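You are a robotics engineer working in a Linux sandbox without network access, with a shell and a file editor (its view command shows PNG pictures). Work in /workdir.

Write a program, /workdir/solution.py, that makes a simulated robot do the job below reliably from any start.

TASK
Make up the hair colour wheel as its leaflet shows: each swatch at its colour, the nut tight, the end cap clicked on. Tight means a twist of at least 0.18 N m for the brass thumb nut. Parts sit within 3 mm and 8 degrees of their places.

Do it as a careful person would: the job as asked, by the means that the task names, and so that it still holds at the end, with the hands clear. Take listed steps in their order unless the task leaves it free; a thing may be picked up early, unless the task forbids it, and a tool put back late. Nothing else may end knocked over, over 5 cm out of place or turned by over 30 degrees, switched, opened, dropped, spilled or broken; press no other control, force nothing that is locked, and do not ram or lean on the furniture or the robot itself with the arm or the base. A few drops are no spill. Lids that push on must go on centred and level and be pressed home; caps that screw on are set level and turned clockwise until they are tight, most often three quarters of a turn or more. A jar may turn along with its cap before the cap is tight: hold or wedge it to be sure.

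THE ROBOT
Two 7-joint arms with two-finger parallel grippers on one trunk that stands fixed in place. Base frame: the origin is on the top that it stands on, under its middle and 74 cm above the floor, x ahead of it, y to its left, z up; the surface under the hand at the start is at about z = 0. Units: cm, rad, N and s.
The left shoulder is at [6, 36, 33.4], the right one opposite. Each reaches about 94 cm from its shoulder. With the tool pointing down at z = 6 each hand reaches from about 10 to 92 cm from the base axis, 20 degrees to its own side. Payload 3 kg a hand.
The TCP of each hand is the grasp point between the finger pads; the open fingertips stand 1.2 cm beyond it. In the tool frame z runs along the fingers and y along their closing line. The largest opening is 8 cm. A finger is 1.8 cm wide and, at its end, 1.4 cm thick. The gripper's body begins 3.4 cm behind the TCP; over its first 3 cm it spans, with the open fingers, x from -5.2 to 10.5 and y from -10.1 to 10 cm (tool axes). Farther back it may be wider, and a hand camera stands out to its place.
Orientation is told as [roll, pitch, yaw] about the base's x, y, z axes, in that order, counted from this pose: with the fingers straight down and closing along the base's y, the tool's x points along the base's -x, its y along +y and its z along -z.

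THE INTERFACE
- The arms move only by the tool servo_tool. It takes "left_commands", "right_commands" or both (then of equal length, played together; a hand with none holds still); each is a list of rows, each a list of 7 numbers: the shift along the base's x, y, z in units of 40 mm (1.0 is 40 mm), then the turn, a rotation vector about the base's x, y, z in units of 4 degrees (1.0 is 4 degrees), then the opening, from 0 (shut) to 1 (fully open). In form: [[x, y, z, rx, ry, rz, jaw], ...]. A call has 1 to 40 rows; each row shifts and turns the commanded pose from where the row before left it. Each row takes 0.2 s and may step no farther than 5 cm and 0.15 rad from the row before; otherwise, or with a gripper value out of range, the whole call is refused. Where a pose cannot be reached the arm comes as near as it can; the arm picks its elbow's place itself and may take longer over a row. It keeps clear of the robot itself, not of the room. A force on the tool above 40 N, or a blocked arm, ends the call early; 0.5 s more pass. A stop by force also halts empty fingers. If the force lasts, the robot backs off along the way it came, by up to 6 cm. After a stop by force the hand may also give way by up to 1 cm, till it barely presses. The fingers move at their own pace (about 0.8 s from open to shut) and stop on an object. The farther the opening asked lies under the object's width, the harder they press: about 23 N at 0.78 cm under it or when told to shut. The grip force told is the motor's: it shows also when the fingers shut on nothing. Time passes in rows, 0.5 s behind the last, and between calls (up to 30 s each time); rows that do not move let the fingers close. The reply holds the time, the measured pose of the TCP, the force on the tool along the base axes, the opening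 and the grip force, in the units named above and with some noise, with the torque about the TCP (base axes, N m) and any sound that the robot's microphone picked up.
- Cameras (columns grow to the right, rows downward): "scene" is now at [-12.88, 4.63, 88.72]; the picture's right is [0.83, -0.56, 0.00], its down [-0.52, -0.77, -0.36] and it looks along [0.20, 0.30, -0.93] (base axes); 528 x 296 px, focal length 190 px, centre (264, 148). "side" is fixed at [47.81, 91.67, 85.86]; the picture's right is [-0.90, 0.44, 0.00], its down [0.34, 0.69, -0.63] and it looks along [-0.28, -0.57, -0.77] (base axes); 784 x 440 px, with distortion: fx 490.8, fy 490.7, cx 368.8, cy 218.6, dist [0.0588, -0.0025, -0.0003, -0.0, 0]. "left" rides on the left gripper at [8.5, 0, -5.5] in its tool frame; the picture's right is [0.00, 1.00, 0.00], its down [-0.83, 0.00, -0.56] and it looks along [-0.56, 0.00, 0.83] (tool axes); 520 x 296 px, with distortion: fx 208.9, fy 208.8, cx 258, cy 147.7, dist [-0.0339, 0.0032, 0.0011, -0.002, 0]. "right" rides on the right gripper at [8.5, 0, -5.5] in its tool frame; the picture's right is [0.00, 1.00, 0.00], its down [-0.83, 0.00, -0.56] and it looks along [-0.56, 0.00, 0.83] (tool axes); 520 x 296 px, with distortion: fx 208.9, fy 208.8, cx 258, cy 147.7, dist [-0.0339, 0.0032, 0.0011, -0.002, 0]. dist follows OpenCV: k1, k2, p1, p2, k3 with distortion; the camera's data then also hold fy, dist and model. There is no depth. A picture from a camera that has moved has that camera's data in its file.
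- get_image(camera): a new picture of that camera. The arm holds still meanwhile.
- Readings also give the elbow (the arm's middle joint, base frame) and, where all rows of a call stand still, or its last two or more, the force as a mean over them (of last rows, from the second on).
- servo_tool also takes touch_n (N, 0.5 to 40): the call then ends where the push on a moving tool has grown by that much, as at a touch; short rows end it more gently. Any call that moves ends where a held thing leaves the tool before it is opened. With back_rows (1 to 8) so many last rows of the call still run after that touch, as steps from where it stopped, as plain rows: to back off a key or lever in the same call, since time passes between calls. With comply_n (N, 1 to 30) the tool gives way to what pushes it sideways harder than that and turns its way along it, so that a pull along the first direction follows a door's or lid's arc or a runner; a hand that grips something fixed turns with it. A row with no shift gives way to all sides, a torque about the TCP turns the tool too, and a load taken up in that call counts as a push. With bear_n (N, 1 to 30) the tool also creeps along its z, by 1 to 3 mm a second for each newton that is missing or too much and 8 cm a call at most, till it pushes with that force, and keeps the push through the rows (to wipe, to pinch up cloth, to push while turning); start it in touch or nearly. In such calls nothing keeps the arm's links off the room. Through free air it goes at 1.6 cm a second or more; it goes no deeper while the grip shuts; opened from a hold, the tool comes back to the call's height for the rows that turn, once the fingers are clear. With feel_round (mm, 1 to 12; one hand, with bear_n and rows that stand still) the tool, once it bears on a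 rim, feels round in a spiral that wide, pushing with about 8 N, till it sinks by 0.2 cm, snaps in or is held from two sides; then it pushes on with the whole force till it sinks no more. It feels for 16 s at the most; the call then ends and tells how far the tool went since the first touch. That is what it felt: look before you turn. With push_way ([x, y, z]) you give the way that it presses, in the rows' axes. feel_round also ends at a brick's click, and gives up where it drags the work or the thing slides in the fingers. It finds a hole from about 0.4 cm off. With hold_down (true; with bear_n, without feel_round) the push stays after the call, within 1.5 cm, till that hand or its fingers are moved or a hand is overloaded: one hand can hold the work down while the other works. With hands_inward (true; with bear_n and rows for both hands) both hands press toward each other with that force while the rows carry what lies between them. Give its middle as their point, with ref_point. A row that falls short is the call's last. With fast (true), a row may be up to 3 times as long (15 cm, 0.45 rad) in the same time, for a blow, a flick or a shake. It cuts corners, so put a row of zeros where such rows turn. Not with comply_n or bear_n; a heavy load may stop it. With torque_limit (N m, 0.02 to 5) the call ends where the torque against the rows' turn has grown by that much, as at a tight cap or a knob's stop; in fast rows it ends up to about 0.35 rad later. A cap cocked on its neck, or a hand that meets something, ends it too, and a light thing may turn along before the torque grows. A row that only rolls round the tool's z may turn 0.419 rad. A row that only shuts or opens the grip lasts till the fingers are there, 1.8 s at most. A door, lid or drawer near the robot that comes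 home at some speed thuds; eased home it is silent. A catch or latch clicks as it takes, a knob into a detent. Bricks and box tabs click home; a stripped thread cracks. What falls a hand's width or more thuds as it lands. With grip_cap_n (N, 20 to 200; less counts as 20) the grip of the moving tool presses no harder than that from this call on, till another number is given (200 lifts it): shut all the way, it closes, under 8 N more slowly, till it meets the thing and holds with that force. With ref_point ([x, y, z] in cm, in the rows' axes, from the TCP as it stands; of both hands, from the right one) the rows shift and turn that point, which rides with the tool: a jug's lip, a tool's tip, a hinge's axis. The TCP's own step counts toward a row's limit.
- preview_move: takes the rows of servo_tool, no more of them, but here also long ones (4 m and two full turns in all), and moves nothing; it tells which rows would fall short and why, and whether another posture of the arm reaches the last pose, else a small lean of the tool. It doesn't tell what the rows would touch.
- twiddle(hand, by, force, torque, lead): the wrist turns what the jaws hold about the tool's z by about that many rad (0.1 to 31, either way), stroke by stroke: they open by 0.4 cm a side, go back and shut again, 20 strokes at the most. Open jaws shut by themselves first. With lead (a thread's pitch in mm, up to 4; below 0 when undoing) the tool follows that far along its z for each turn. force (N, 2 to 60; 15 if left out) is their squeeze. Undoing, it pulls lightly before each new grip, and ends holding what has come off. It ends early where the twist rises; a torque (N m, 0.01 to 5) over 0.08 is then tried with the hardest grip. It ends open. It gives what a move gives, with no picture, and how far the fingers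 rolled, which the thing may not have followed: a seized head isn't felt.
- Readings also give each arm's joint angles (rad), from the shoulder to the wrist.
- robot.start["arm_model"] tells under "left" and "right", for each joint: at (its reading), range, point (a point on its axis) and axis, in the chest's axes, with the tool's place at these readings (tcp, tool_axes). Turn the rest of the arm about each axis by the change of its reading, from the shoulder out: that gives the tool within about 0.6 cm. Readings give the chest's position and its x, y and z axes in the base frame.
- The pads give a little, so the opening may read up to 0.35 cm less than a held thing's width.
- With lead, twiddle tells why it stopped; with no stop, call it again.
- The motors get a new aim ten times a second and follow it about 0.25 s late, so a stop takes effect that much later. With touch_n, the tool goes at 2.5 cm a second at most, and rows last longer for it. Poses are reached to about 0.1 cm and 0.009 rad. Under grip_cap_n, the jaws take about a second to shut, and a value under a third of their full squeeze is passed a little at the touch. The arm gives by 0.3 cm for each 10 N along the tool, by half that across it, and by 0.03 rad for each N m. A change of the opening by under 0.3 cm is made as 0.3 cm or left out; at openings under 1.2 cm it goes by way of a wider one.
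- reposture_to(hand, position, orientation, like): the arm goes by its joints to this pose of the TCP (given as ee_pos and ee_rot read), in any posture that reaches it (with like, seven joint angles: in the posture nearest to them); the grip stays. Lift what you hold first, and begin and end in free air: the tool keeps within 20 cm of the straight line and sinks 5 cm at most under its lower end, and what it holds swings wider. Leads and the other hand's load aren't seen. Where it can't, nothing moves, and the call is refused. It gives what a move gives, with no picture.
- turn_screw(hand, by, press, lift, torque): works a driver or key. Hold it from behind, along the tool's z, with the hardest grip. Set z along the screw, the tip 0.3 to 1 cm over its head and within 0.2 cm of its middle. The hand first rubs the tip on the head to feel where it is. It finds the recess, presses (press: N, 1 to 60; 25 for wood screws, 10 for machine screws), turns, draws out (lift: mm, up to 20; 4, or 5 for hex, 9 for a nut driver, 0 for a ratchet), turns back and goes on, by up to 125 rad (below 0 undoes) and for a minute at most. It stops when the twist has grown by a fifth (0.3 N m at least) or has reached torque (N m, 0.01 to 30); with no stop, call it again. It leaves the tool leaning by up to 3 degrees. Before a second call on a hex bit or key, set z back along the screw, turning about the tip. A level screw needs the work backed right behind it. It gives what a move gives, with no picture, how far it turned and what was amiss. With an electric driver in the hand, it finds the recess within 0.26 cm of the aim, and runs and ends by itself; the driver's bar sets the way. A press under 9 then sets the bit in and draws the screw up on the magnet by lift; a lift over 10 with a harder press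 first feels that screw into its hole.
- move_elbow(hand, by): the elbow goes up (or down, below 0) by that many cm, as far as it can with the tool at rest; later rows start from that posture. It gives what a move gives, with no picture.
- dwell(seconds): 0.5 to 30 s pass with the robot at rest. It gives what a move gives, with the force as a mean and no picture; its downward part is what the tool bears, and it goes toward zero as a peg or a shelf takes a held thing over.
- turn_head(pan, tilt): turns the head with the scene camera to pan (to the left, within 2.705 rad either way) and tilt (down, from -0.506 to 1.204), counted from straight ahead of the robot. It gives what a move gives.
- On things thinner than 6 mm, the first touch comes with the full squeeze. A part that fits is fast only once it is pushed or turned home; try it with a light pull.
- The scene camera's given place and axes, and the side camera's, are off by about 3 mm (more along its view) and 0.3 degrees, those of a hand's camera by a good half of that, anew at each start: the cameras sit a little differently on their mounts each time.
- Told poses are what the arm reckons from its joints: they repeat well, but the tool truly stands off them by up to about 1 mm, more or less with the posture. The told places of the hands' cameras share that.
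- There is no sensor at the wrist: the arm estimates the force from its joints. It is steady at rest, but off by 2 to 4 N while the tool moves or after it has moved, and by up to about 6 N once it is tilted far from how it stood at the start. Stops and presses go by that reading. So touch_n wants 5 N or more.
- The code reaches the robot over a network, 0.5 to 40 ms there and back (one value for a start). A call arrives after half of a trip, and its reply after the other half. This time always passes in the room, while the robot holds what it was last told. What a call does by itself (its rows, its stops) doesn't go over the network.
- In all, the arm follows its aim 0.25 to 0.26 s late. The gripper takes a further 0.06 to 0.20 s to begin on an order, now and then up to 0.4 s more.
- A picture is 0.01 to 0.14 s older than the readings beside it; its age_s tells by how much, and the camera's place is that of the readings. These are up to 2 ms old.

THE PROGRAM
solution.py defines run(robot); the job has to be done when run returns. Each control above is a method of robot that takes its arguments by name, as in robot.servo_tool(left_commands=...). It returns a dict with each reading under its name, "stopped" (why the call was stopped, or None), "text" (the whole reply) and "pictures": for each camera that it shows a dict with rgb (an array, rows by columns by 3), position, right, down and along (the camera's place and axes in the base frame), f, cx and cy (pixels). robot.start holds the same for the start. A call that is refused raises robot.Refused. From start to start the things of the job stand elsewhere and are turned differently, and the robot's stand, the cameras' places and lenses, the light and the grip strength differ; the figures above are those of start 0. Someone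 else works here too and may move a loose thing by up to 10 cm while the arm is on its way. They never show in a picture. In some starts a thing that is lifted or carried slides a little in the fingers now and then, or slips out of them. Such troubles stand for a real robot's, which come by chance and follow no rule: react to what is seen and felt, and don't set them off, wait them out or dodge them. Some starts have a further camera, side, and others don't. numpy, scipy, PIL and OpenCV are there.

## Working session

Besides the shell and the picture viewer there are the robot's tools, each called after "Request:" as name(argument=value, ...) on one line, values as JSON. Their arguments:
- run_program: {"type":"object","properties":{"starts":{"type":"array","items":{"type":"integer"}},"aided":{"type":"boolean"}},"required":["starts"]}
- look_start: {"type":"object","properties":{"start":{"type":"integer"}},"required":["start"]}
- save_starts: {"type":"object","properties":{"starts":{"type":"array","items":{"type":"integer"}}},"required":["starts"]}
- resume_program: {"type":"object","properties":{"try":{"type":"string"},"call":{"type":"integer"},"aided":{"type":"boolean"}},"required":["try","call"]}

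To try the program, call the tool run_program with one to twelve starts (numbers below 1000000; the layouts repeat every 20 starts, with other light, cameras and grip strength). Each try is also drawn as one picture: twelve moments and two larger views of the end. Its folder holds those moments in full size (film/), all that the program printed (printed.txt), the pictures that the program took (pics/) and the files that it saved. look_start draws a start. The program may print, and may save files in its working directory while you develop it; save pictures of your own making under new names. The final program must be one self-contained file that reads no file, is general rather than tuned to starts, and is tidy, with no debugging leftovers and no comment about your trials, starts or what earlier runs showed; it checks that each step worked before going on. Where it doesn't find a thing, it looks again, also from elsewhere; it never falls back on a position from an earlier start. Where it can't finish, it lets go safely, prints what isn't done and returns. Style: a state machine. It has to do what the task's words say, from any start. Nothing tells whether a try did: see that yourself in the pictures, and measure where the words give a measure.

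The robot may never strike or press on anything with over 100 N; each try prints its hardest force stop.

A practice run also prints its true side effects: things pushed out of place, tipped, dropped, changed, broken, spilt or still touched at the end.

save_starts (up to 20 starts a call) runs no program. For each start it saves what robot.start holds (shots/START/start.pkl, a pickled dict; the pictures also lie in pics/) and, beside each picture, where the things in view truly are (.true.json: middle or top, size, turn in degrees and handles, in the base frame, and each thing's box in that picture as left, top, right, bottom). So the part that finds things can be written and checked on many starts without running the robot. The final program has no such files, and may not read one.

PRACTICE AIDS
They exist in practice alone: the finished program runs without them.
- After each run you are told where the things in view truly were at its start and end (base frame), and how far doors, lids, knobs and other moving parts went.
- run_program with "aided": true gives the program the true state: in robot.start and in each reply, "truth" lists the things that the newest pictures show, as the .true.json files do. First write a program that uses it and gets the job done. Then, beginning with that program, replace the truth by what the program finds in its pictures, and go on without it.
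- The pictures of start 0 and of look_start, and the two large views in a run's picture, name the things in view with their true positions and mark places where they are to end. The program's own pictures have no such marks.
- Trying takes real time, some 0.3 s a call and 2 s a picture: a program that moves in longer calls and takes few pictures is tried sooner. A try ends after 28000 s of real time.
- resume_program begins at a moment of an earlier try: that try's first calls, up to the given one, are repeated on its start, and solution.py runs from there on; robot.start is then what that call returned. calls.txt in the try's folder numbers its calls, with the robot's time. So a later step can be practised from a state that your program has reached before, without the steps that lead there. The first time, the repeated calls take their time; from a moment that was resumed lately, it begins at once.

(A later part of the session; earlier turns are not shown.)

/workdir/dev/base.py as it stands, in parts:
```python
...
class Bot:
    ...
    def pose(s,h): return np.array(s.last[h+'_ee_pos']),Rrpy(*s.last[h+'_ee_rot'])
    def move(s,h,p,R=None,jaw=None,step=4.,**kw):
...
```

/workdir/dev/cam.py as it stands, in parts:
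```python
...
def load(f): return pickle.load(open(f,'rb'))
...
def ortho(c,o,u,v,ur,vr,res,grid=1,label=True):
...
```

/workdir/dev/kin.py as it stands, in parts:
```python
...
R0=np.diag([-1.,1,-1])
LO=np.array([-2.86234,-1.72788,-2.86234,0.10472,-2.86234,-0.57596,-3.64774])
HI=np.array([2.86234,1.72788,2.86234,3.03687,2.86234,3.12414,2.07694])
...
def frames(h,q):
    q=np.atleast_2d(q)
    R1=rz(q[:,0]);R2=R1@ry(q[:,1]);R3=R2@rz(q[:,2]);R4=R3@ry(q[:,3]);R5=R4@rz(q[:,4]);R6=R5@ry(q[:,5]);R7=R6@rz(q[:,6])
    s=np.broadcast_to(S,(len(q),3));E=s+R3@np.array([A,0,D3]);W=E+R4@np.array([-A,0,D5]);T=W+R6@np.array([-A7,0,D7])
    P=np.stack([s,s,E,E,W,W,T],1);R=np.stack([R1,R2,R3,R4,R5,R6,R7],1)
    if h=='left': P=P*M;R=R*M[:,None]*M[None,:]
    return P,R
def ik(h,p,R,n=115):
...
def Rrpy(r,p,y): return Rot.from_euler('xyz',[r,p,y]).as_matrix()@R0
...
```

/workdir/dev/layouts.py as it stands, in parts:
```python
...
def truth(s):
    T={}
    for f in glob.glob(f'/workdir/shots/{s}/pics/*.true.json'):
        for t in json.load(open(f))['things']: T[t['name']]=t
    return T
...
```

View /workdir/dev/a.png

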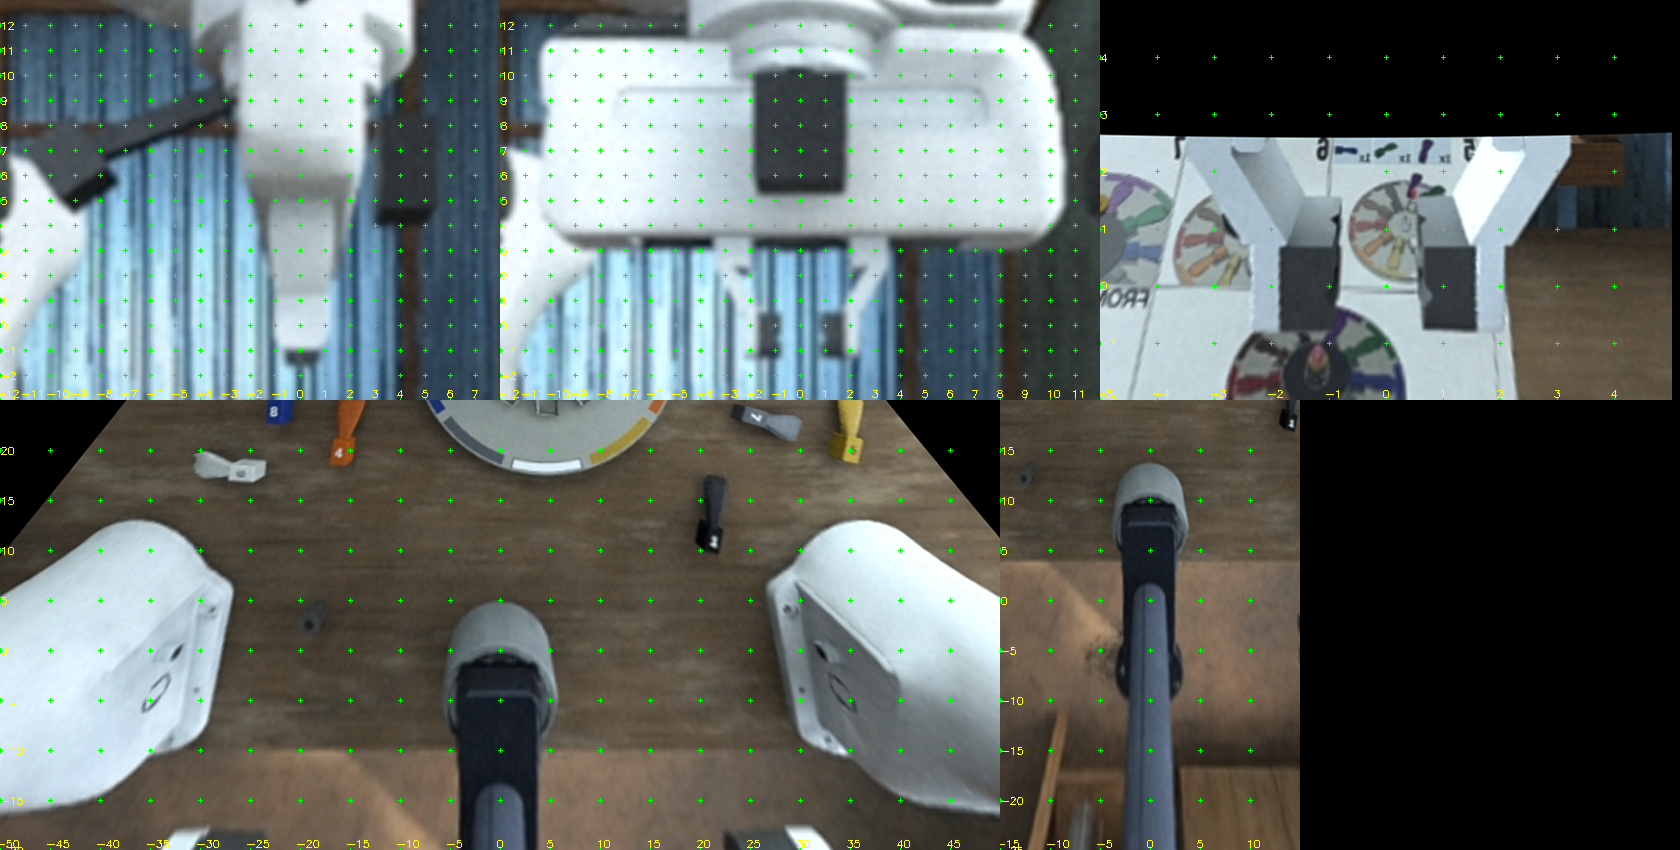

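```bash
cd /workdir/dev; rm a.png; cat > t.py <<'E'
from cam import *
R='/workdir/runs/003_start10/'
C=[load(R+f'wheel_{k}.pkl')[0] for k in 'abcd']
for z in (1.2,1.4,1.5,1.6,1.7,1.8,2.0):
    o=[cv2.cvtColor(ortho(c,[31,-4.5,z],[0,-1,0],[1,0,0],(-8,8),(-13,-9),.04,0),cv2.COLOR_BGR2GRAY).astype(float) for c in (C[0],C[1],C[3])]
    o=[(x-x.mean())/x.std() for x in o]
    print(z,(o[0]*o[1]).mean().round(3),(o[0]*o[2]).mean().round(3),(o[1]*o[2]).mean().round(3))
z=1.6
a=ortho(C[1],[31,-4.5,z],[0,-1,0],[1,0,0],(-13.5,13.5),(-13.5,8),.03)
b=ortho(C[2],[31,-4.5,z],[0,-1,0],[1,0,0],(-5,5),(-7.5,1),.0125,.5)
c=ortho(C[3],[31-6.65,-4.5,0],[0,-1,0],[0,0,1],(-2,2),(1,4),.01,.5)
d=ortho(C[3],[31,-4.5,0],[0,-1,0],[0,0,1],(-2,2),(1,8),.02,.5)
R='/workdir/runs/004_start10/'
P=[load(R+f'purple{k}.pkl')[0] for k in range(7)]
t=np.radians(-175);u=np.array([np.cos(t),np.sin(t),0]);v=np.array([-np.sin(t),np.cos(t),0])
e=ortho(P[3],[36.2,-22.5,1.6],v,-u,(-4,4),(-1.5,1.5),.0133,.5)
f=ortho(P[2],np.array([36.2,-22.5,0])+u*.7,v,[0,0,1],(-4,4),(-.5,2.5),.0133,.5)
def H(*i):
    h=max(x.shape[0] for x in i);return np.hstack([np.pad(x,((0,h-x.shape[0]),(0,0),(0,0))) for x in i])
def V(*i):
    w=max(x.shape[1] for x in i);return np.vstack([np.pad(x,((0,0),(0,w-x.shape[1]),(0,0))) for x in i])
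cv2.imwrite('/workdir/dev/a.png',V(H(a,b),H(c,d,V(e,f))))
E
python3 t.py; cat >> cam.py <<'E'
def H(*i):
    h=max(x.shape[0] for x in i);return np.hstack([np.pad(x,((0,h-x.shape[0]),(0,0),(0,0))) for x in i])
def V(*i):
    w=max(x.shape[1] for x in i);return np.vstack([np.pad(x,((0,0),(0,w-x.shape[1]),(0,0))) for x in i])
E
```

```text
1.2 0.989 0.861 0.866
1.4 0.993 0.925 0.922
1.5 0.993 0.949 0.952
1.6 0.992 0.919 0.93
1.7 0.99 0.852 0.865
1.8 0.987 0.795 0.811
2.0 0.977 0.69 0.722
```

View /workdir/dev/a.png

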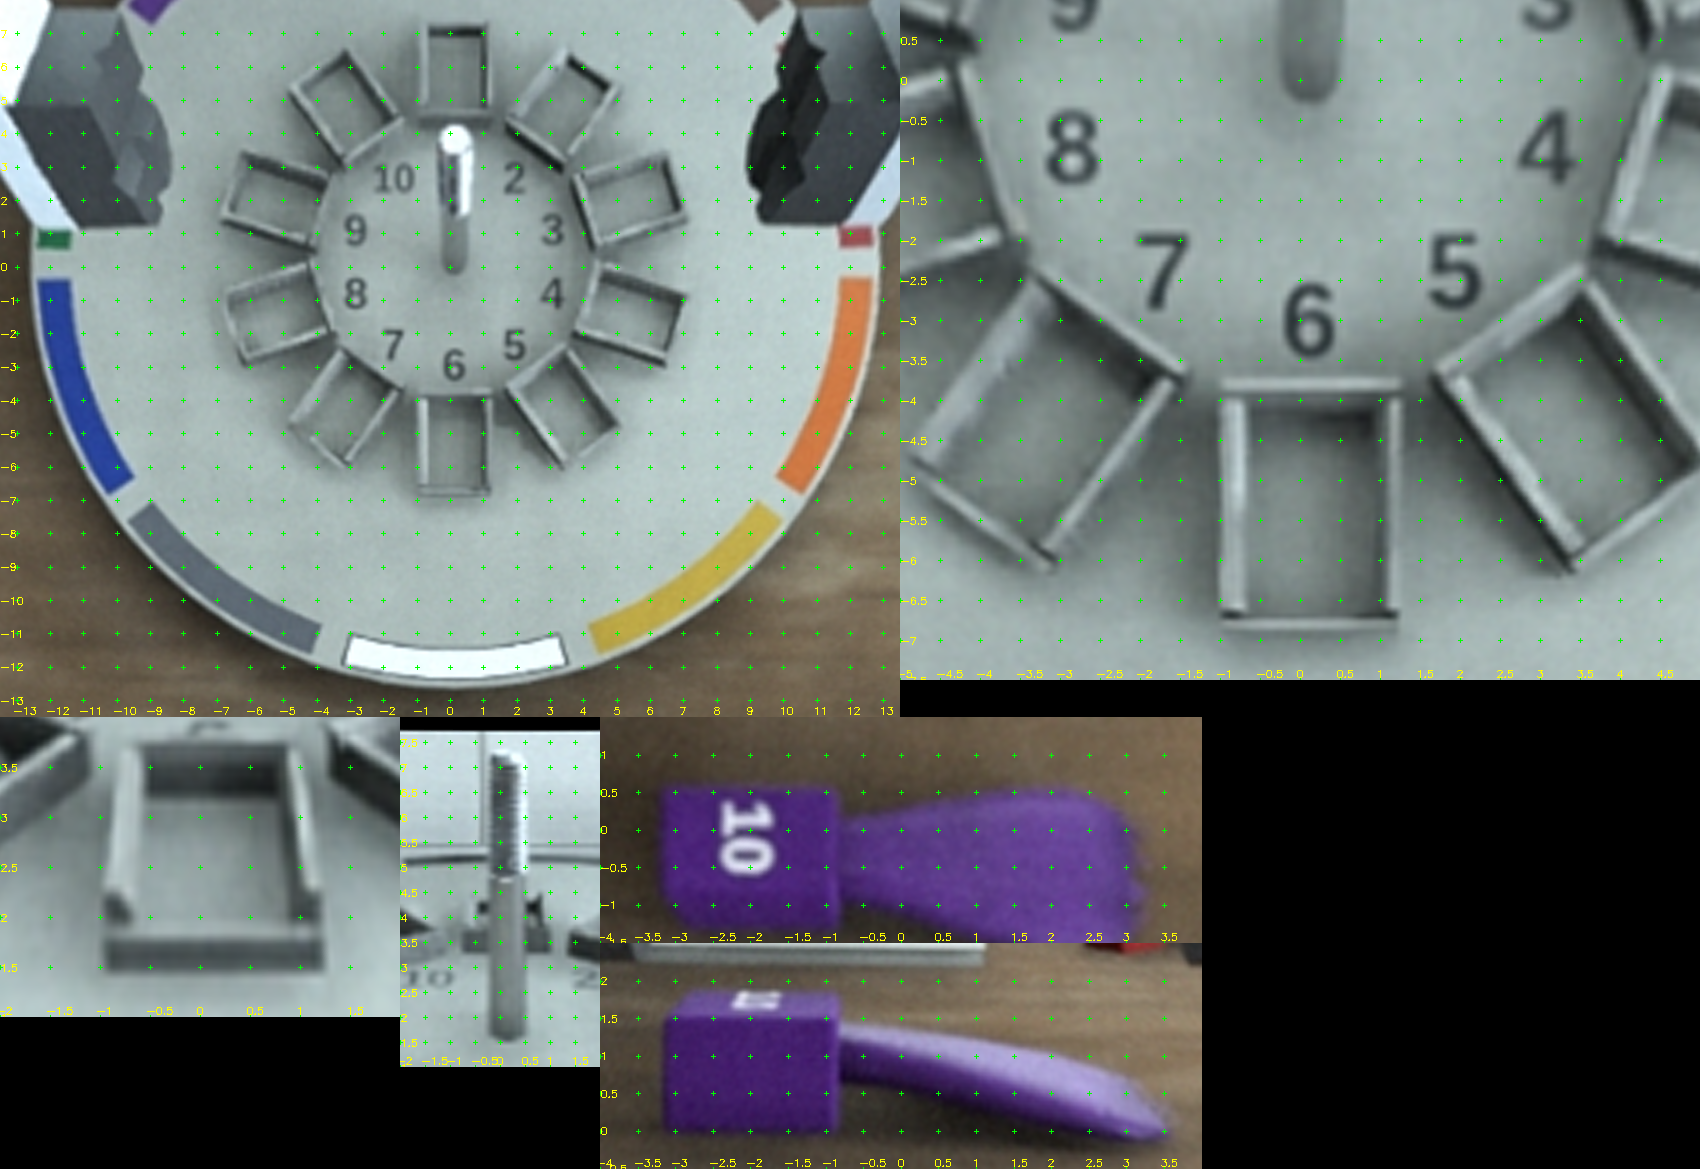

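```bash
cd /workdir; cat > dev/tools.py <<'E'
import time
def rep(b,h,p,rpy,like=None,say=True):
    try:
        kw={} if like is None else {'like':list(map(float,like))}
        t=b.last['t']
        b.last=b.r.reposture_to(hand=h,position=list(map(float,p)),orientation=list(map(float,rpy)),**kw)
        if say: print('rep',np.round(p,1),b.last[h+'_ee_pos'],b.last[h+'_joint angles'],None if like is None else np.round(np.array(b.last[h+'_joint angles'])-like,2),round(b.last['t']-t,1),b.last['stopped'])
        return True
    except b.r.Refused as e: print('refused',p,rpy,e); return False
def prev(b,h,p,R):
    p0,Ra=b.pose(h);d=np.array(p)-p0; w=Rot.from_matrix(R@Ra.T).as_rotvec()
    return b.r.preview_move(**{h+'_commands':[list(d/4)+list(np.degrees(w)/4)+[.4]]})['text']
E
cat > dev/mk.sh <<'E'
#!/bin/bash
cd /workdir; (cat dev/base.py; sed '/^if __name__/,$d' dev/kin.py; cat dev/tools.py; cat) > solution.py
E
chmod +x dev/mk.sh; dev/mk.sh <<'E'
def run(robot):
    b=Bot(robot)
    b.move('right',[45,-45,36])
    rep(b,'right',[10,-85,40],[0,0,-1.4])
    b.move('left',[45,25,30],jaw=.4)
    rng=np.random.default_rng(0);out=[]
    for i in range(1500):
        k=i%3
        if k<2:
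            a=rng.uniform(-2.2,2.2);r=rng.uniform(11,27);p=[6+r*np.cos(a),36+r*np.sin(a),2]
        elif i%2:
            a=rng.uniform(-2.2,2.2);r=rng.uniform(8,22);p=[r*np.cos(a),r*np.sin(a),2]
        else:
            a=rng.uniform(-.5,2.2);r=rng.uniform(11,24);p=[6+r*np.cos(a),-36+r*np.sin(a),2]
        y=rng.uniform(-np.pi,np.pi)
        out.append((p,y,prev(b,'left',p,Rrpy(0,0,y))))
    pickle.dump((out,b.last['right_joint angles']),open('reach.pkl','wb'))
    for i in range(6):
        p=[rng.uniform(20,35),rng.uniform(-5,20),rng.uniform(20,30)];y=rng.uniform(-2,2)
        Q=ik('left',p,Rrpy(0,0,y));Q=Q[(abs(Q[:,1])<1)&(abs(Q[:,2])<1.2)&(abs(Q[:,4])<1.2)]
        if len(Q): rep(b,'left',p,[0,0,y],Q[rng.integers(len(Q))]); b.move('left',np.array(p)-[0,0,3],step=1)
E
```

```text
(no output)
```

Request:
run_program(starts=[10])

```text
start 10: the program ran to its end; ended at 66 s after 1513 calls; force stops 0; side effects: none; picture: runs/006_start10/film.png
truly, at the start (base frame, cm): colour wheel base middle [31.0, -4.5, 3.6], turned -90.0 degrees; black hair swatch middle [14.1, -20.9, 0.8], turned -102.0 degrees; brown hair swatch middle [35.8, 18.1, 0.8], turned 148.0 degrees; red hair swatch middle [51.0, -31.2, 0.8], turned -139.0 degrees; orange hair swatch middle [22.6, 14.9, 0.8], turned -98.0 degrees; gold hair swatch middle [22.8, -34.1, 0.8], turned -103.0 degrees; white hair swatch middle [18.6, 26.7, 0.8], turned -5.0 degrees; grey hair swatch middle [23.1, -26.4, 0.8], turned 163.0 degrees; blue hair swatch middle [26.5, 21.2, 0.8], turned -94.0 degrees; green hair swatch middle [46.6, 22.8, 0.8], turned -111.0 degrees; purple hair swatch middle [36.2, -22.5, 0.8], turned -175.0 degrees; spacer sleeve middle [4.0, 18.0, 0.8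], turned -152.0 degrees; clamp disc middle [32.5, -43.9, 0.8], turned -101.0 degrees; brass thumb nut middle [17.8, -48.7, 0.7], turned -161.0 degrees; pink end cap middle [31.1, 31.9, 0.9], turned -165.0 degrees; wheel leaflet middle [55.5, -3.5, 13.3], turned -89.0 degrees
truly, at the end (base frame, cm): colour wheel base middle [31.0, -4.5, 3.6], turned -90.0 degrees; black hair swatch middle [14.1, -20.9, 0.8], turned -102.0 degrees; brown hair swatch middle [35.8, 18.1, 0.8], turned 148.0 degrees; red hair swatch middle [51.0, -31.2, 0.8], turned -139.0 degrees; orange hair swatch middle [22.6, 14.9, 0.8], turned -98.0 degrees; gold hair swatch middle [22.8, -34.1, 0.8], turned -103.0 degrees; white hair swatch middle [18.6, 26.7, 0.8], turned -5.0 degrees; grey hair swatch middle [23.1, -26.4, 0.8], turned 163.0 degrees; blue hair swatch middle [26.5, 21.2, 0.8], turned -94.0 degrees; green hair swatch middle [46.6, 22.8, 0.8], turned -111.0 degrees; purple hair swatch middle [36.2, -22.5, 0.8], turned -175.0 degrees; spacer sleeve middle [4.0, 18.0, 0.8], turned -152.0 degrees; clamp disc middle [32.5, -43.9, 0.8], turned -101.0 degrees; brass thumb nut middle [17.8, -48.7, 0.7], turned -161.0 degrees; pink end cap middle [31.1, 31.9, 0.9], turned -165.0 degrees; wheel leaflet middle [55.5, -3.5, 13.3], turned -89.0 degrees
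move right [ 45 -45  36] -> [ 45.02 -44.99  35.94] rot err 0.11 None F [2.2, -0.2, 0.0] gap 7.99 q [-0.087, -0.476, -0.126, 2.477, -0.061, 1.14, -0.173] t 2.3 []
rep [ 10 -85  40] [9.97, -84.98, 39.98] [-0.717, -0.283, -0.7, 2.126, -0.192, 1.243, 0.065] None 1.9 None
move left [45 25 30] -> [44.9  25.1  29.94] rot err 0.38 None F [2.7, 0.4, 0.0] gap 3.18 q [0.283, -0.401, -0.01, 2.58, -0.003, 0.958, 0.274] t 5.9 []
rep [29.5  8.6 29.6] [29.51, 8.57, 29.57] [1.59, -0.695, -0.698, 2.676, -0.485, 1.089, 2.049] [-0.04  0.02  0.04  0.    0.03 -0.01 -0.03] 42.2 None
move left [29.53  8.61 26.57] -> [29.49  8.67 26.53] rot err 0.46 None F [1.7, 0.9, 3.7] gap 3.18 q [1.478, -0.593, -0.628, 2.731, -0.419, 0.956, 1.986] t 49.4 []
rep [30.5 -4.6 22.4] [30.52, -4.61, 22.37] [2.058, -0.117, -1.033, 2.447, -0.147, 0.757, 1.642] [-0.11  0.03  0.11  0.    0.04 -0.01 -0.03] 1.7 None
move left [30.51 -4.62 19.38] -> [30.49 -4.66 19.38] rot err 0.06 None F [2.1, 1.8, 1.2] gap 3.18 q [2.073, 0.0, -1.044, 2.471, 0.0, 0.668, 1.536] t 52.2 []
rep [32.6 13.  25.8] [32.61, 13.0, 25.78] [0.337, -0.546, 0.393, 2.775, 0.26, 0.899, -1.021] [ 0.02  0.01 -0.02 -0.   -0.02  0.    0.02] 4.2 None
move left [32.58 13.03 22.78] -> [32.55 13.08 22.75] rot err 0.0 None F [2.1, 1.1, 0.5] gap 3.18 q [0.335, -0.478, 0.41, 2.815, 0.264, 0.792, -1.016] t 57.5 []
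rep [25.2  8.8 25.3] [25.13, 8.82, 25.25] [0.344, -0.695, 0.653, 2.822, 0.492, 0.965, 1.723] [-0.01 -0.    0.01  0.    0.    0.   -0.  ] 4.4 None
move left [25.16  8.82 22.3 ] -> [25.16  8.79 22.32] rot err 0.11 None F [3.4, 0.0, 0.7] gap 3.18 q [0.337, -0.621, 0.696, 2.857, 0.515, 0.857, 1.721] t 63.1 []
rep [32.9 -5.  24.6] [32.89, -4.98, 24.69] [-0.059, -0.112, 1.044, 2.372, 0.134, 0.833, 1.628] [ 0.02  0.   -0.02 -0.   -0.    0.    0.  ] 1.5 None
move left [32.9  -4.96 21.63] -> [32.91 -4.99 21.62] rot err 0.13 None F [3.0, 1.2, 0.3] gap 3.18 q [-0.075, -0.003, 1.065, 2.402, 0.009, 0.742, 1.723] t 66.0 []
```

```bash
cd /workdir/dev; cat > col.py <<'E'
from kin import *
def line(link,a,b,r,n,r2=None):
    return [(link,*(np.array(a)+(np.array(b)-np.array(a))*t),r+((r2 or r)-r)*t) for t in np.linspace(0,1,n)]
BODY=np.array(
 line(0,(0,0,-17),(0,-2,-8),5.7,3)+line(0,(0,-3,0),(0,-7.5,0),5.7,2)+
 line(1,(0,3,0),(0,7.5,0),5.7,2)+line(1,(0,3,7),(0,0,17),5.7,3)+
 line(2,(-8.25,0,-11),(-7,1,-6),5.6,2)+line(2,(0,2,0),(0,6,0),5.4,2)+
 line(3,(0,-2,0),(0,-6,0),5.4,2)+line(3,(-7,-1,6),(-8.25,0,11),5.6,2)+
 line(4,(0,0,-22),(0,3,-18),5.4,2,4.8)+line(4,(0,7,-13),(0,9,-6),3.3,3)+line(4,(0,4.5,0),(0,8,0),4.8,2)+
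 line(5,(0,0,0),(-4,0,0),4.8,2)+line(5,(-8.8,0,-3.5),(-8.8,0,1),4.6,2)+
 line(6,(0,0,-15.5),(0,0,-12.5),4.4,2)+line(6,(0,-4,-12.5),(0,-7,-12.5),2.4,2)+
 line(6,(0,-7.8,-9),(0,7.8,-9),2.7,6)+line(6,(0,-8,-5.6),(0,8,-5.6),2.3,7)+
 line(6,(-4.1,0,-5.5),(-4.1,0,-7.5),1.7,2)+line(6,(5,0,-8),(9.2,0,-6.3),1.2,2,2.)+
 line(6,(0,-3,-2),(0,3,-2),1.3,3)+line(6,(0,-2,0),(0,2,0),1.1,2))
LINK=BODY[:,0].astype(int);RAD=BODY[:,4]
def spheres(h,q):
    P,R=frames(h,q)
    return P[:,LINK]+np.einsum('nkij,kj->nki',R[:,LINK],BODY[:,1:4])
FIX=np.array([x[1:] for y in(36,-36) for x in line(0,(6,y,3),(6,y,11),7.2,3,6)+line(0,(0,y-2.5,2.5),(0,y+2.5,2.5),7,2)+line(0,(-4,y-1,4),(-4,y+1,4),6,2)]
   +[x[1:] for x in line(0,(0,0,2),(0,0,6),5.3,2)+line(0,(0,0,10),(-10,0,11),3.5,4)+line(0,(-1,0,14),(-12,0,85),2.2,20)])
I,J=np.nonzero((LINK[:,None]<=1)&(LINK[None,:]>=4)|(LINK[:,None]==2)&(LINK[None,:]>=5))
MOV=LINK>=2
def parts(h,q):
    C=spheres(h,q)
    a=(np.linalg.norm(C[:,I]-C[:,J],axis=2)-RAD[I]-RAD[J]).min(1)
    d=(np.linalg.norm(C[:,MOV,None]-FIX[:,:3],axis=3)-RAD[MOV,None]-FIX[:,3]).min(1)
    return a,d[:,:14].min(1),d[:,14:].min(1),(C[:,LINK<6,2]-RAD[LINK<6]).min(1)
E
cat > t.py <<'E'
from col import *
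import pickle,collections,re
out,qr=pickle.load(open('/workdir/runs/006_start10/reach.pkl','rb'))
print(collections.Counter(re.sub(r'short by.*rad','',t)[35:] for p,y,t in out).most_common(20))
Cr=spheres('right',np.array(qr))[0]
rows=[]
for i,(p,y,t) in enumerate(out):
    ok='every row' in t or 'another posture' in t
    Q=ik('left',p,Rrpy(0,0,y),200)
    if len(Q)==0: rows.append((i%3==2,i%2,ok,-9));continue
    a,b,c,d=parts('left',Q)
    e=(np.linalg.norm(spheres('left',Q)[:,:,None]-Cr[LINK<2],axis=3)-RAD[:,None]-RAD[LINK<2]).min((1,2))
    rows.append((i%3==2,i%2,ok,np.min([a,b,c,e],0).max()))
rows=np.array(rows)
for name,m in(('own',rows[:,0]==0),('pole',(rows[:,0]==1)&(rows[:,1]==1)),('other',(rows[:,0]==1)&(rows[:,1]==0))):
    r=rows[m];print(name)
    for lo,hi in((-10,-8),(-8,-2),(-2,-1),(-1,0),(0,.5),(.5,1),(1,1.5),(1.5,2),(2,2.5),(2.5,3),(3,4),(4,5),(5,7),(7,99)):
        k=(r[:,3]>=lo)&(r[:,3]<hi);print(f'  {lo}:{int(r[k,2].sum())}/{k.sum()}',end='')
    print()
E
python3 t.py
```

```text
[("row 1: the arm would meet the robot's body; ; another posture of the arm reaches the last pose)", 303), ('', 236), ("row 1: the arm would meet the robot's body;  about the base axes)", 230), ("row 1: the arm would meet the robot's body; ; no clear posture reaches the last pose from here)", 226), ('row 1: joint 2, 4 at its end (1 is at the shoulder); ; another posture of the arm reaches the last pose)', 116), ('row 1: joint 2, 4 at its end (1 is at the shoulder);  about the base axes)', 103), ('row 1: joint 2, 4 at its end (1 is at the shoulder); ; no clear posture reaches the last pose from here)', 81), ('row 1: joint 4 at its end (1 is at the shoulder); ; another posture of the arm reaches the last pose)', 67), ('row 1: joint 4 at its end (1 is at the shoulder);  about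 the base axes)', 37), ('row 1: joint 4 at its end (1 is at the shoulder); ; no clear posture reaches the last pose from here)', 34), ('row 1: the arm would meet the other arm; ; no clear posture reaches the last pose from here)', 27), ('row 1: the arm would meet the other arm;  about the base axes)', 10), ('row 1: joint 7 at its end (1 is at the shoulder); ; another posture of the arm reaches the last pose)', 9), ('row 1: the arm would meet the other arm; ; another posture of the arm reaches the last pose)', 5), ('row 1: the arm is stretched; ; no clear posture reaches the last pose from here)', 5), ('row 1: joint 7 at its end (1 is at the shoulder);  about the base axes)', 3), ('row 1: joint 4, 7 at its end (1 is at the shoulder); ; another posture of the arm reaches the last pose)', 2), ('row 1: joint 1, 4, 7 at its end (1 is at the shoulder); ; another posture of the arm reaches the last pose)', 2), ('row 1: joint 3, 7 at its end (1 is at the shoulder); ; another posture of the arm reaches the last pose)', 2), ('row 1: the arm is stretched;  about the base axes)', 1)]
own
  -10:0/0  -8:0/143  -2:5/60  -1:10/91  0:10/45  0.5:7/41  1:3/43  1.5:12/47  2:14/39  2.5:20/35  3:53/74  4:73/73  5:111/111  7:198/198
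pole
  -10:0/0  -8:3/62  -2:8/21  -1:11/18  0:6/8  0.5:16/21  1:12/17  1.5:7/11  2:15/19  2.5:7/11  3:16/16  4:12/12  5:18/18  7:16/16
other
  -10:0/17  -8:0/46  -2:0/24  -1:2/20  0:0/15  0.5:0/7  1:1/11  1.5:3/11  2:2/11  2.5:3/12  3:14/19  4:16/16  5:29/31  7:10/10
```

```bash
cd /workdir/dev; cat > t.py <<'E'
from col import *
from layouts import truth
def leaf(C,L):
    if L is None: return np.full(len(C),99.)
    a=np.radians(L['yaw']+90);d=C-[*L['centre'][:2],0]
    x=d[...,0]*np.cos(a)+d[...,1]*np.sin(a)+9.65;y=-d[...,0]*np.sin(a)+d[...,1]*np.cos(a)
    n=np.maximum(-x*.81+d[...,2]*.59,0);o=np.maximum(abs(y)-21,0);t=np.maximum(d[...,2]-26.5,0)
    return (np.sqrt(np.maximum(n,t)**2+o*o)-RAD).min(1)
def best(h,p,yaws,L,tilt=0):
    b=-9
    for y in yaws:
        c=99
        for dz in (0,5):
            Q=ik(h,np.array(p)+[0,0,dz],Rrpy(0,tilt,y));Q=Q[((Q>LO+.03)&(Q<HI-.03)).all(1)]
            if len(Q)==0: c=-9;break
            a,bb,cc,d=parts(h,Q);C=spheres(h,Q)
            o=np.array([6,-36 if h=='left' else 36]);e=(np.linalg.norm(C[...,:2]-o,axis=2)-RAD-6).min(1)
            c=min(c,np.min([a,bb,cc,d+1,e,leaf(C,L)+2.5],0).max())
        b=max(b,c)
    return b
names='black brown red orange gold white grey blue green purple'.split()
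for s in range(20):
    T=truth(s);L=T.get('wheel leaflet');W=T['colour wheel base'];print('start',s,W['centre'][:2],end=' ')
    f=lambda v:'/'.join('%d'%min(9,max(0,x)) for x in v)
    for k,n in enumerate(names):
        t=T[n+' hair swatch'];a=np.radians(t['yaw']+90);u=np.array([np.cos(a),np.sin(a),0]);p=np.array([*t['centre'][:2],1.9])-1.7*u
        b=np.radians(W['yaw']+90-36*k);w=np.array([*W['centre'][:2],3.5])+5.9*np.array([np.cos(b),np.sin(b),0])
        pk=np.array([[best(h,p,[a+fl],L) for fl in(np.pi,0)] for h in('left','right')]);pl=np.array([[best(h,w,[b+fl],L) for fl in(np.pi,0)] for h in('left','right')])
        if np.minimum(pk,pl).max()<4: print(f'[{n} pick {f(pk.ravel())} place {f(pl.ravel())}]',end=' ')
    Y=np.arange(0,6.2,.35)
    pl=np.array([best(h,[*W['centre'][:2],4.5],Y,L) for h in('left','right')])
    print('post',f(pl),end=' ')
    for n in('spacer sleeve','clamp disc','brass thumb nut','pink end cap'):
        pk=np.array([best(h,[*T[n]['centre'][:2],1.9],Y,L) for h in('left','right')])
        if np.minimum(pk,pl).max()<4:print(f'[{n} {f(pk)}]',end=' ')
    print()
E
time python3 t.py
```

```text
start 0 [26.5, 29.9] [black pick 1/1/1/0 place 7/9/7/9] [orange pick 1/1/0/0 place 5/5/5/5] [gold pick 3/2/3/2 place 2/2/2/2] [white pick 6/6/0/0 place 0/0/0/3] [blue pick 5/5/0/0 place 2/2/2/2] [purple pick 3/0/3/0 place 9/9/9/9] post 6/9 [brass thumb nut 1/1] 
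start 1 [34.9, 37.2] [black pick 0/2/0/2 place 6/9/0/0] [orange pick 0/2/0/0 place 9/9/9/9] [gold pick 0/0/0/0 place 9/9/9/9] post 9/9 
start 2 [25.8, 40.8] [orange pick 0/0/0/0 place 1/1/1/1] [gold pick 1/0/1/0 place 0/0/0/1] [white pick 9/9/0/0 place 0/0/0/0] [grey pick 0/0/0/0 place 1/1/0/0] post 4/2 
start 3 [27.4, -4.8] [black pick 0/0/0/0 place 8/9/8/9] [orange pick 0/0/0/0 place 9/9/9/9] [white pick 3/3/3/3 place 6/9/6/9] post 9/9 
start 4 [32.0, 32.8] [black pick 0/0/0/0 place 7/9/7/9] [orange pick 0/0/0/0 place 9/9/9/9] [gold pick 2/2/2/2 place 7/7/7/7] post 9/9 [brass thumb nut 2/2] 
start 5 [28.5, 34.0] [white pick 9/9/0/0 place 0/0/0/4] [grey pick 6/6/6/6 place 2/2/0/3] post 8/9 [spacer sleeve 0/0] 
start 6 [23.3, 18.2] [red pick 2/2/2/2 place 9/9/9/9] [orange pick 0/0/0/0 place 9/9/9/9] [blue pick 0/0/0/0 place 4/5/4/7] post 9/9 [spacer sleeve 0/0] [brass thumb nut 2/2] 
start 7 [31.0, 25.5] [grey pick 0/0/0/0 place 4/8/4/9] post 9/9 [clamp disc 3/3] 
start 8 [27.0, -7.5] [green pick 3/3/3/3 place 9/9/9/9] post 9/9 
start 9 [31.0, -14.5] [orange pick 1/2/1/2 place 9/9/9/9] [gold pick 0/0/0/0 place 9/9/9/9] [grey pick 0/0/0/0 place 9/9/9/9] post 9/9 [spacer sleeve 2/3] 
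start 10 [31.0, -4.5] [black pick 0/0/0/0 place 6/9/6/9] [red pick 0/0/0/0 place 9/9/9/9] [gold pick 3/0/3/0 place 9/9/9/9] [white pick 2/2/2/2 place 9/9/9/9] post 9/9 
start 11 [31.0, 35.5] [orange pick 0/0/0/0 place 7/7/7/7] post 9/9 
start 12 [31.0, 25.5] [gold pick 2/2/2/2 place 8/8/8/8] [blue pick 0/0/0/0 place 8/8/8/8] post 9/9 
start 13 [34.2, -11.9] [gold pick 0/2/0/2 place 9/9/9/9] [grey pick 0/3/0/2 place 9/9/9/9] post 9/9 [spacer sleeve 1/1] [brass thumb nut 0/1] 
start 14 [29.3, 24.7] [orange pick 1/1/0/0 place 2/5/2/7] [gold pick 0/0/0/0 place 6/7/6/8] [blue pick 0/0/0/0 place 9/9/9/9] post 9/9 
start 15 [32.7, 4.5] [blue pick 0/3/0/3 place 9/9/9/9] post 9/9 [brass thumb nut 0/0] 
start 16 [32.0, 0.4] [white pick 3/0/3/0 place 9/9/9/9] post 9/9 [spacer sleeve 0/1] 
start 17 [24.9, -14.2] [black pick 0/0/0/0 place 9/9/9/9] [orange pick 3/0/3/0 place 8/9/8/9] post 9/9 [brass thumb nut 0/3] 
start 18 [30.7, -3.7] [gold pick 0/0/0/0 place 9/9/9/9] [white pick 0/0/0/0 place 9/9/9/9] [blue pick 1/1/1/1 place 9/9/9/9] post 9/9 [pink end cap 1/2] 
start 19 [33.1, 35.0] [black pick 3/3/3/3 place 7/9/7/9] [grey pick 0/0/0/0 place 8/9/2/5] post 9/9 
real	0m42.115s
user	0m40.693s
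sys	0m1.381s
```

```bash
cd /workdir; (sed 1d dev/col.py; cat <<'E'
def run(robot):
    b=Bot(robot)
    b.move('right',[45,-45,36])
    q=np.array([-1.75,.2,0,2.0,0,.94,0]);P,R=frames('right',q)
    rep(b,'right',P[0,-1],Rot.from_matrix(R[0,-1]@R0).as_euler('xyz'),q)
    b.move('left',[45,25,30],jaw=.4)
    rng=np.random.default_rng(1);out=[]
    Cr=spheres('right',np.array(b.last['right_joint angles']))[0]
    i=0
    while len(out)<4000:
        k=len(out)%5;z=rng.choice([2,2,3.5,rng.uniform(2,14)])
        if k<3:
            a=rng.uniform(-2.2,2.2);r=rng.uniform(10,25);p=[6+r*np.cos(a),36+r*np.sin(a),z]
        elif k==3:
            a=rng.uniform(-2.2,2.2);r=rng.uniform(6,20);p=[r*np.cos(a),r*np.sin(a),z]
        else:
            a=rng.uniform(-.5,2.2);r=rng.uniform(10,22);p=[6+r*np.cos(a),-36+r*np.sin(a),z]
        y=rng.uniform(-np.pi,np.pi);pt=0 if rng.random()<.2 else rng.uniform(-.55,.9)
        Q=ik('left',p,Rrpy(0,pt,y),80)
        if len(Q)==0: continue
        a,bb,c,d=parts('left',Q)
        e=(np.linalg.norm(spheres('left',Q)[:,:,None]-Cr[LINK<2],axis=3)-RAD[:,None]-RAD[LINK<2]).min((1,2))
        if not -1.5<np.min([a,bb,c,e],0).max()<5: continue
        out.append((p,(pt,y),prev(b,'left',p,Rrpy(0,pt,y))))
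    pickle.dump((out,b.last['right_joint angles']),open('reach.pkl','wb'))
E
) | dev/mk.sh
```

```text
(no output)
```

Request:
run_program(starts=[10])

```text
start 10: the program ran to its end; ended at 146 s after 4003 calls; force stops 0; side effects: none; picture: runs/007_start10/film.png
truly, at the start (base frame, cm): colour wheel base middle [31.0, -4.5, 3.6], turned -90.0 degrees; black hair swatch middle [14.1, -20.9, 0.8], turned -102.0 degrees; brown hair swatch middle [35.8, 18.1, 0.8], turned 148.0 degrees; red hair swatch middle [51.0, -31.2, 0.8], turned -139.0 degrees; orange hair swatch middle [22.6, 14.9, 0.8], turned -98.0 degrees; gold hair swatch middle [22.8, -34.1, 0.8], turned -103.0 degrees; white hair swatch middle [18.6, 26.7, 0.8], turned -5.0 degrees; grey hair swatch middle [23.1, -26.4, 0.8], turned 163.0 degrees; blue hair swatch middle [26.5, 21.2, 0.8], turned -94.0 degrees; green hair swatch middle [46.6, 22.8, 0.8], turned -111.0 degrees; purple hair swatch middle [36.2, -22.5, 0.8], turned -175.0 degrees; spacer sleeve middle [4.0, 18.0, 0.8], turned -152.0 degrees; clamp disc middle [32.5, -43.9, 0.8], turned -101.0 degrees; brass thumb nut middle [17.8, -48.7, 0.7], turned -161.0 degrees; pink end cap middle [31.1, 31.9, 0.9], turned -165.0 degrees; wheel leaflet middle [55.5, -3.5, 13.3], turned -89.0 degrees
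truly, at the end (base frame, cm): colour wheel base middle [31.0, -4.5, 3.6], turned -90.0 degrees; black hair swatch middle [14.1, -20.9, 0.8], turned -102.0 degrees; brown hair swatch middle [35.8, 18.1, 0.8], turned 148.0 degrees; red hair swatch middle [51.0, -31.2, 0.8], turned -139.0 degrees; orange hair swatch middle [22.6, 14.9, 0.8], turned -98.0 degrees; gold hair swatch middle [22.8, -34.1, 0.8], turned -103.0 degrees; white hair swatch middle [18.6, 26.7, 0.8], turned -5.0 degrees; grey hair swatch middle [23.1, -26.4, 0.8], turned 163.0 degrees; blue hair swatch middle [26.5, 21.2, 0.8], turned -94.0 degrees; green hair swatch middle [46.6, 22.8, 0.8], turned -111.0 degrees; purple hair swatch middle [36.2, -22.5, 0.8], turned -175.0 degrees; spacer sleeve middle [4.0, 18.0, 0.8], turned -152.0 degrees; clamp disc middle [32.5, -43.9, 0.8], turned -101.0 degrees; brass thumb nut middle [17.8, -48.7, 0.7], turned -161.0 degrees; pink end cap middle [31.1, 31.9, 0.9], turned -165.0 degrees; wheel leaflet middle [55.5, -3.5, 13.3], turned -89.0 degrees
move right [ 45 -45  36] -> [ 44.98 -45.01  35.96] rot err 0.16 None F [2.1, 0.7, 0.6] gap 7.99 q [-0.089, -0.478, -0.126, 2.477, -0.061, 1.14, -0.175] t 1.7 []
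rep [ -4.5 -94.2  26.1] [-4.55, -94.12, 26.05] [-1.707, 0.202, -0.045, 1.997, 0.014, 0.946, -0.014] [ 0.04  0.   -0.04 -0.    0.01  0.01 -0.01] 3.4 None
move left [45 25 30] -> [44.9  25.04 29.94] rot err 0.26 None F [3.4, -0.6, -0.9] gap 3.18 q [0.283, -0.4, -0.009, 2.578, -0.003, 0.96, 0.278] t 6.8 []
```

```bash
cd /workdir/dev; cat > fitcol.py <<'E'
from col import *
import pickle
D=[]
for f in('006','007'):
    out,qr=pickle.load(open(f'/workdir/runs/{f}_start10/reach.pkl','rb'))
    Cr=spheres('right',np.array(qr))[0][LINK<2]
    for p,y,t in out:
        pt,y=y if isinstance(y,tuple) else (0,y)
        ok='every row' in t or 'another posture' in t
        Q=ik('left',p,Rrpy(0,pt,y),140)
        if len(Q)==0: continue
        C=spheres('left',Q).astype(np.float32)
        a=np.linalg.norm(C[:,I]-C[:,J],axis=2)-RAD[I]-RAD[J]
        F=np.vstack([FIX,np.c_[Cr,RAD[LINK<2]]])
        d=(np.linalg.norm(C[:,MOV,None]-F[:,:3],axis=3)-RAD[MOV,None]-F[:,3]).reshape(len(Q),-1)
        n=len(RAD);fid=np.r_[n+np.arange(7),n+np.arange(7),n+7+np.arange(26),np.nonzero(LINK<2)[0]]
        ii=np.r_[I,np.repeat(np.nonzero(MOV)[0],len(F))];jj=np.r_[J,np.tile(fid,MOV.sum())]
        X=np.c_[a,d];m=X.min(1)
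        if not -3<m.max()<7: continue
        keep=np.argsort(-m)[:24];keep=np.resize(keep,24);X=X[keep];o=np.argsort(X,1)[:,:24]
        D.append((ok,np.take_along_axis(X,o,1),ii[o],jj[o]))
pickle.dump(D,open('D.pkl','wb'))
E
python3 fitcol.py; cat > t.py <<'E'
from col import *
import pickle
from scipy.optimize import minimize
D=pickle.load(open('D.pkl','rb'));ok=np.array([d[0] for d in D]);X,ii,jj=[np.array([d[k] for d in D]) for k in(1,2,3)]
n=len(RAD)+33;N=np.arange(len(D))
def ev(w):
    Y=X-w[ii]-w[jj]-w[-1];k=Y.argmin(2);m=Y.min(2);s=m.argmax(1);return m[N,s],ii[N,s,k[N,s]],jj[N,s,k[N,s]]
def f(w):
    c,i,j=ev(w);s=1/(1+np.exp(-c/.3));p=.005+.985*s
    L=-np.where(ok,np.log(p),np.log(1-p)).sum();g=-np.where(ok,1/p,-1/(1-p))*.985*s*(1-s)/.3
    G=np.zeros(n+1);np.add.at(G,i,-g);np.add.at(G,j,-g);G[-1]=-g.sum()
    G[:-1]+=3*w[:-1];return L+1.5*(w[:-1]**2).sum(),G
w=np.zeros(n+1);w[-1]=2
m=v=0
for t in range(1,500):
    L,G=f(w);m=.9*m+.1*G;v=.99*v+.01*G*G;w-=.03*(1-t/520)*m/(np.sqrt(v/(1-.99**t))+1e-6)
print(L,w[-1]);c=ev(w)[0]
for lo,hi in((-9,-2),(-2,-1),(-1,-.5),(-.5,-.2),(-.2,0),(0,.2),(.2,.5),(.5,1),(1,1.5),(1.5,2),(2,9)):
    k=(c>=lo)&(c<hi);print(f'  {lo}:{ok[k].sum()}/{k.sum()}',end='')
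print()
A=np.vstack([BODY,np.c_[np.full(33,9),FIX[7:]]])
print('; '.join(f'{int(a[0])}({a[1]:.0f},{a[2]:.0f},{a[3]:.0f}) {a[4]:.1f}{x:+.1f}' for a,x in zip(A,w)))
E
python3 t.py
```

```text
1084.7409333422268 1.2989775731509174
  -9:2/1558  -2:9/649  -1:43/355  -0.5:62/211  -0.2:67/178  0:88/147  0.2:158/221  0.5:327/366  1:328/343  1.5:227/240  2:829/842
0(0,0,-17) 5.7+0.5; 0(0,-1,-12) 5.7+0.1; 0(0,-2,-8) 5.7+1.3; 0(0,-3,0) 5.7-0.0; 0(0,-8,0) 5.7+0.3; 1(0,3,0) 5.7-0.0; 1(0,8,0) 5.7+0.3; 1(0,3,7) 5.7+0.0; 1(0,2,12) 5.7+0.0; 1(0,0,17) 5.7+0.0; 2(-8,0,-11) 5.6+0.0; 2(-7,1,-6) 5.6+0.0; 2(0,2,0) 5.4+0.0; 2(0,6,0) 5.4+0.1; 3(0,-2,0) 5.4+0.0; 3(0,-6,0) 5.4+1.1; 3(-7,-1,6) 5.6-0.0; 3(-8,0,11) 5.6-0.0; 4(0,0,-22) 5.4+0.5; 4(0,3,-18) 4.8+0.0; 4(0,7,-13) 3.3-0.0; 4(0,8,-10) 3.3-0.0; 4(0,9,-6) 3.3-0.0; 4(0,4,0) 4.8+0.3; 4(0,8,0) 4.8-0.6; 5(0,0,0) 4.8-0.0; 5(-4,0,0) 4.8+2.8; 5(-9,0,-4) 4.6-0.8; 5(-9,0,1) 4.6-0.4; 6(0,0,-16) 4.4+0.0; 6(0,0,-12) 4.4+1.1; 6(0,-4,-12) 2.4-0.0; 6(0,-7,-12) 2.4-0.8; 6(0,-8,-9) 2.7-0.7; 6(0,-5,-9) 2.7+0.2; 6(0,-2,-9) 2.7+0.0; 6(0,2,-9) 2.7+0.0; 6(0,5,-9) 2.7+0.0; 6(0,8,-9) 2.7-0.4; 6(0,-8,-6) 2.3-0.2; 6(0,-5,-6) 2.3-0.1; 6(0,-3,-6) 2.3+0.0; 6(0,0,-6) 2.3+0.0; 6(0,3,-6) 2.3+0.0; 6(0,5,-6) 2.3-0.3; 6(0,8,-6) 2.3-0.1; 6(-4,0,-6) 1.7-0.2; 6(-4,0,-8) 1.7-0.5; 6(5,0,-8) 1.2+0.0; 6(9,0,-6) 2.0-0.5; 6(0,-3,-2) 1.3-0.3; 6(0,0,-2) 1.3+0.0; 6(0,3,-2) 1.3-0.1; 6(0,-2,0) 1.1-0.4; 6(0,2,0) 1.1-0.2; 9(6,-36,3) 7.2+2.5; 9(6,-36,7) 6.6+1.1; 9(6,-36,11) 6.0+3.2; 9(0,-38,2) 7.0+0.7; 9(0,-34,2) 7.0+0.6; 9(-4,-37,4) 6.0+1.9; 9(-4,-35,4) 6.0+1.9; 9(0,0,2) 5.3-0.7; 9(0,0,6) 5.3-2.4; 9(0,0,10) 3.5-1.6; 9(-3,0,10) 3.5-1.3; 9(-7,0,11) 3.5-1.9; 9(-10,0,11) 3.5-2.1; 9(-1,0,14) 2.2-1.0; 9(-2,0,18) 2.2-0.8; 9(-2,0,21) 2.2-0.7; 9(-3,0,25) 2.2-0.8; 9(-3,0,29) 2.2-0.2; 9(-4,0,33) 2.2-0.2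; 9(-4,0,36) 2.2-0.0; 9(-5,0,40) 2.2-0.0; 9(-6,0,44) 2.2-0.0; 9(-6,0,48) 2.2+0.0; 9(-7,0,51) 2.2-0.0; 9(-7,0,55) 2.2-0.0; 9(-8,0,59) 2.2+0.0; 9(-9,0,63) 2.2+0.0; 9(-9,0,66) 2.2+0.0; 9(-10,0,70) 2.2+0.0; 9(-10,0,74) 2.2+0.0; 9(-11,0,78) 2.2+0.0; 9(-11,0,81) 2.2+0.0; 9(-12,0,85) 2.2+0.0
```

```bash
cd /workdir/dev; cat > t.py <<'E'
from col import *
import pickle
pts=[]
m=(LINK==6)&(abs(BODY[:,2])>7.5)|(LINK==6)&(BODY[:,1]>9)|(LINK==6)&(BODY[:,3]==0)
for f in('006','007'):
    out,qr=pickle.load(open(f'/workdir/runs/{f}_start10/reach.pkl','rb'))
    for p,y,t in out:
        pt,y=y if isinstance(y,tuple) else (0,y)
        if 'every row' in t or 'another posture' in t:
            pts.append(np.c_[p+BODY[m,1:4]@Rrpy(0,pt,y).T,RAD[m]])
P=np.vstack(pts);x=P[:,0]-6;y=abs(abs(P[:,1])-36);a=np.degrees(np.arctan2(y,x));r=np.hypot(x,y)-P[:,3]
print('pedestal: bearing',list(range(0,165,15)))
for z0,z1 in((0,3),(3,6),(6,8),(8,10),(10,12),(12,14),(14,17),(17,22)):
    print((z0,z1),[float(np.sort(np.r_[r[(P[:,2]>=z0)&(P[:,2]<z1)&(a>=b)&(a<b+15)],99,99])[0].round(1)) for b in range(0,165,15)])
x=P[:,0];y=abs(P[:,1]);a=np.degrees(np.arctan2(y,x));r=np.hypot(x,y)-P[:,3]
print('pole')
for z0,z1 in((0,3),(3,6),(6,8),(8,10),(10,12),(12,14),(14,17),(17,22)):
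    print((z0,z1),[float(np.sort(np.r_[r[(P[:,2]>=z0)&(P[:,2]<z1)&(a>=b)&(a<b+30)],99,99])[0].round(1)) for b in range(0,165,30)])
E
python3 t.py
```

```text
pedestal: bearing [0, 15, 30, 45, 60, 75, 90, 105, 120, 135, 150]
(0, 3) [11.5, 12.1, 11.0, 10.8, 11.0, 11.8, 11.2, 9.5, 12.1, 25.8, 99.0]
(3, 6) [10.8, 10.6, 10.3, 11.1, 11.0, 9.7, 11.0, 10.5, 11.4, 15.1, 99.0]
(6, 8) [10.0, 9.9, 10.1, 10.1, 8.9, 9.3, 9.3, 10.0, 12.0, 14.6, 16.0]
(8, 10) [9.9, 9.6, 9.3, 9.5, 9.2, 9.0, 9.1, 10.1, 11.8, 14.3, 15.4]
(10, 12) [9.8, 9.7, 9.1, 9.7, 8.5, 9.2, 8.7, 9.7, 11.7, 13.2, 15.6]
(12, 14) [9.5, 9.4, 10.0, 9.6, 9.0, 9.0, 9.1, 9.2, 8.2, 14.4, 23.4]
(14, 17) [9.7, 8.7, 7.2, 9.7, 8.6, 10.4, 9.1, 10.3, 8.5, 9.1, 99.0]
(17, 22) [7.9, 7.9, 6.7, 8.7, 9.0, 6.3, 8.3, 6.7, 8.9, 7.5, 8.0]
pole
(0, 3) [5.4, 4.9, 6.2, 6.5, 5.4, 17.6]
(3, 6) [4.8, 6.3, 5.8, 5.4, 6.1, 9.1]
(6, 8) [3.8, 3.0, 3.5, 3.1, 4.6, 7.0]
(8, 10) [3.0, 3.7, 3.2, 2.9, 3.6, 4.6]
(10, 12) [3.5, 2.7, 2.9, 2.7, 4.0, 6.7]
(12, 14) [1.5, 2.0, 1.9, 3.1, 4.4, 17.0]
(14, 17) [2.2, 1.4, 2.1, 2.0, 5.3, 99.0]
(17, 22) [1.9, 1.2, 1.6, 1.6, 3.5, 99.0]
```

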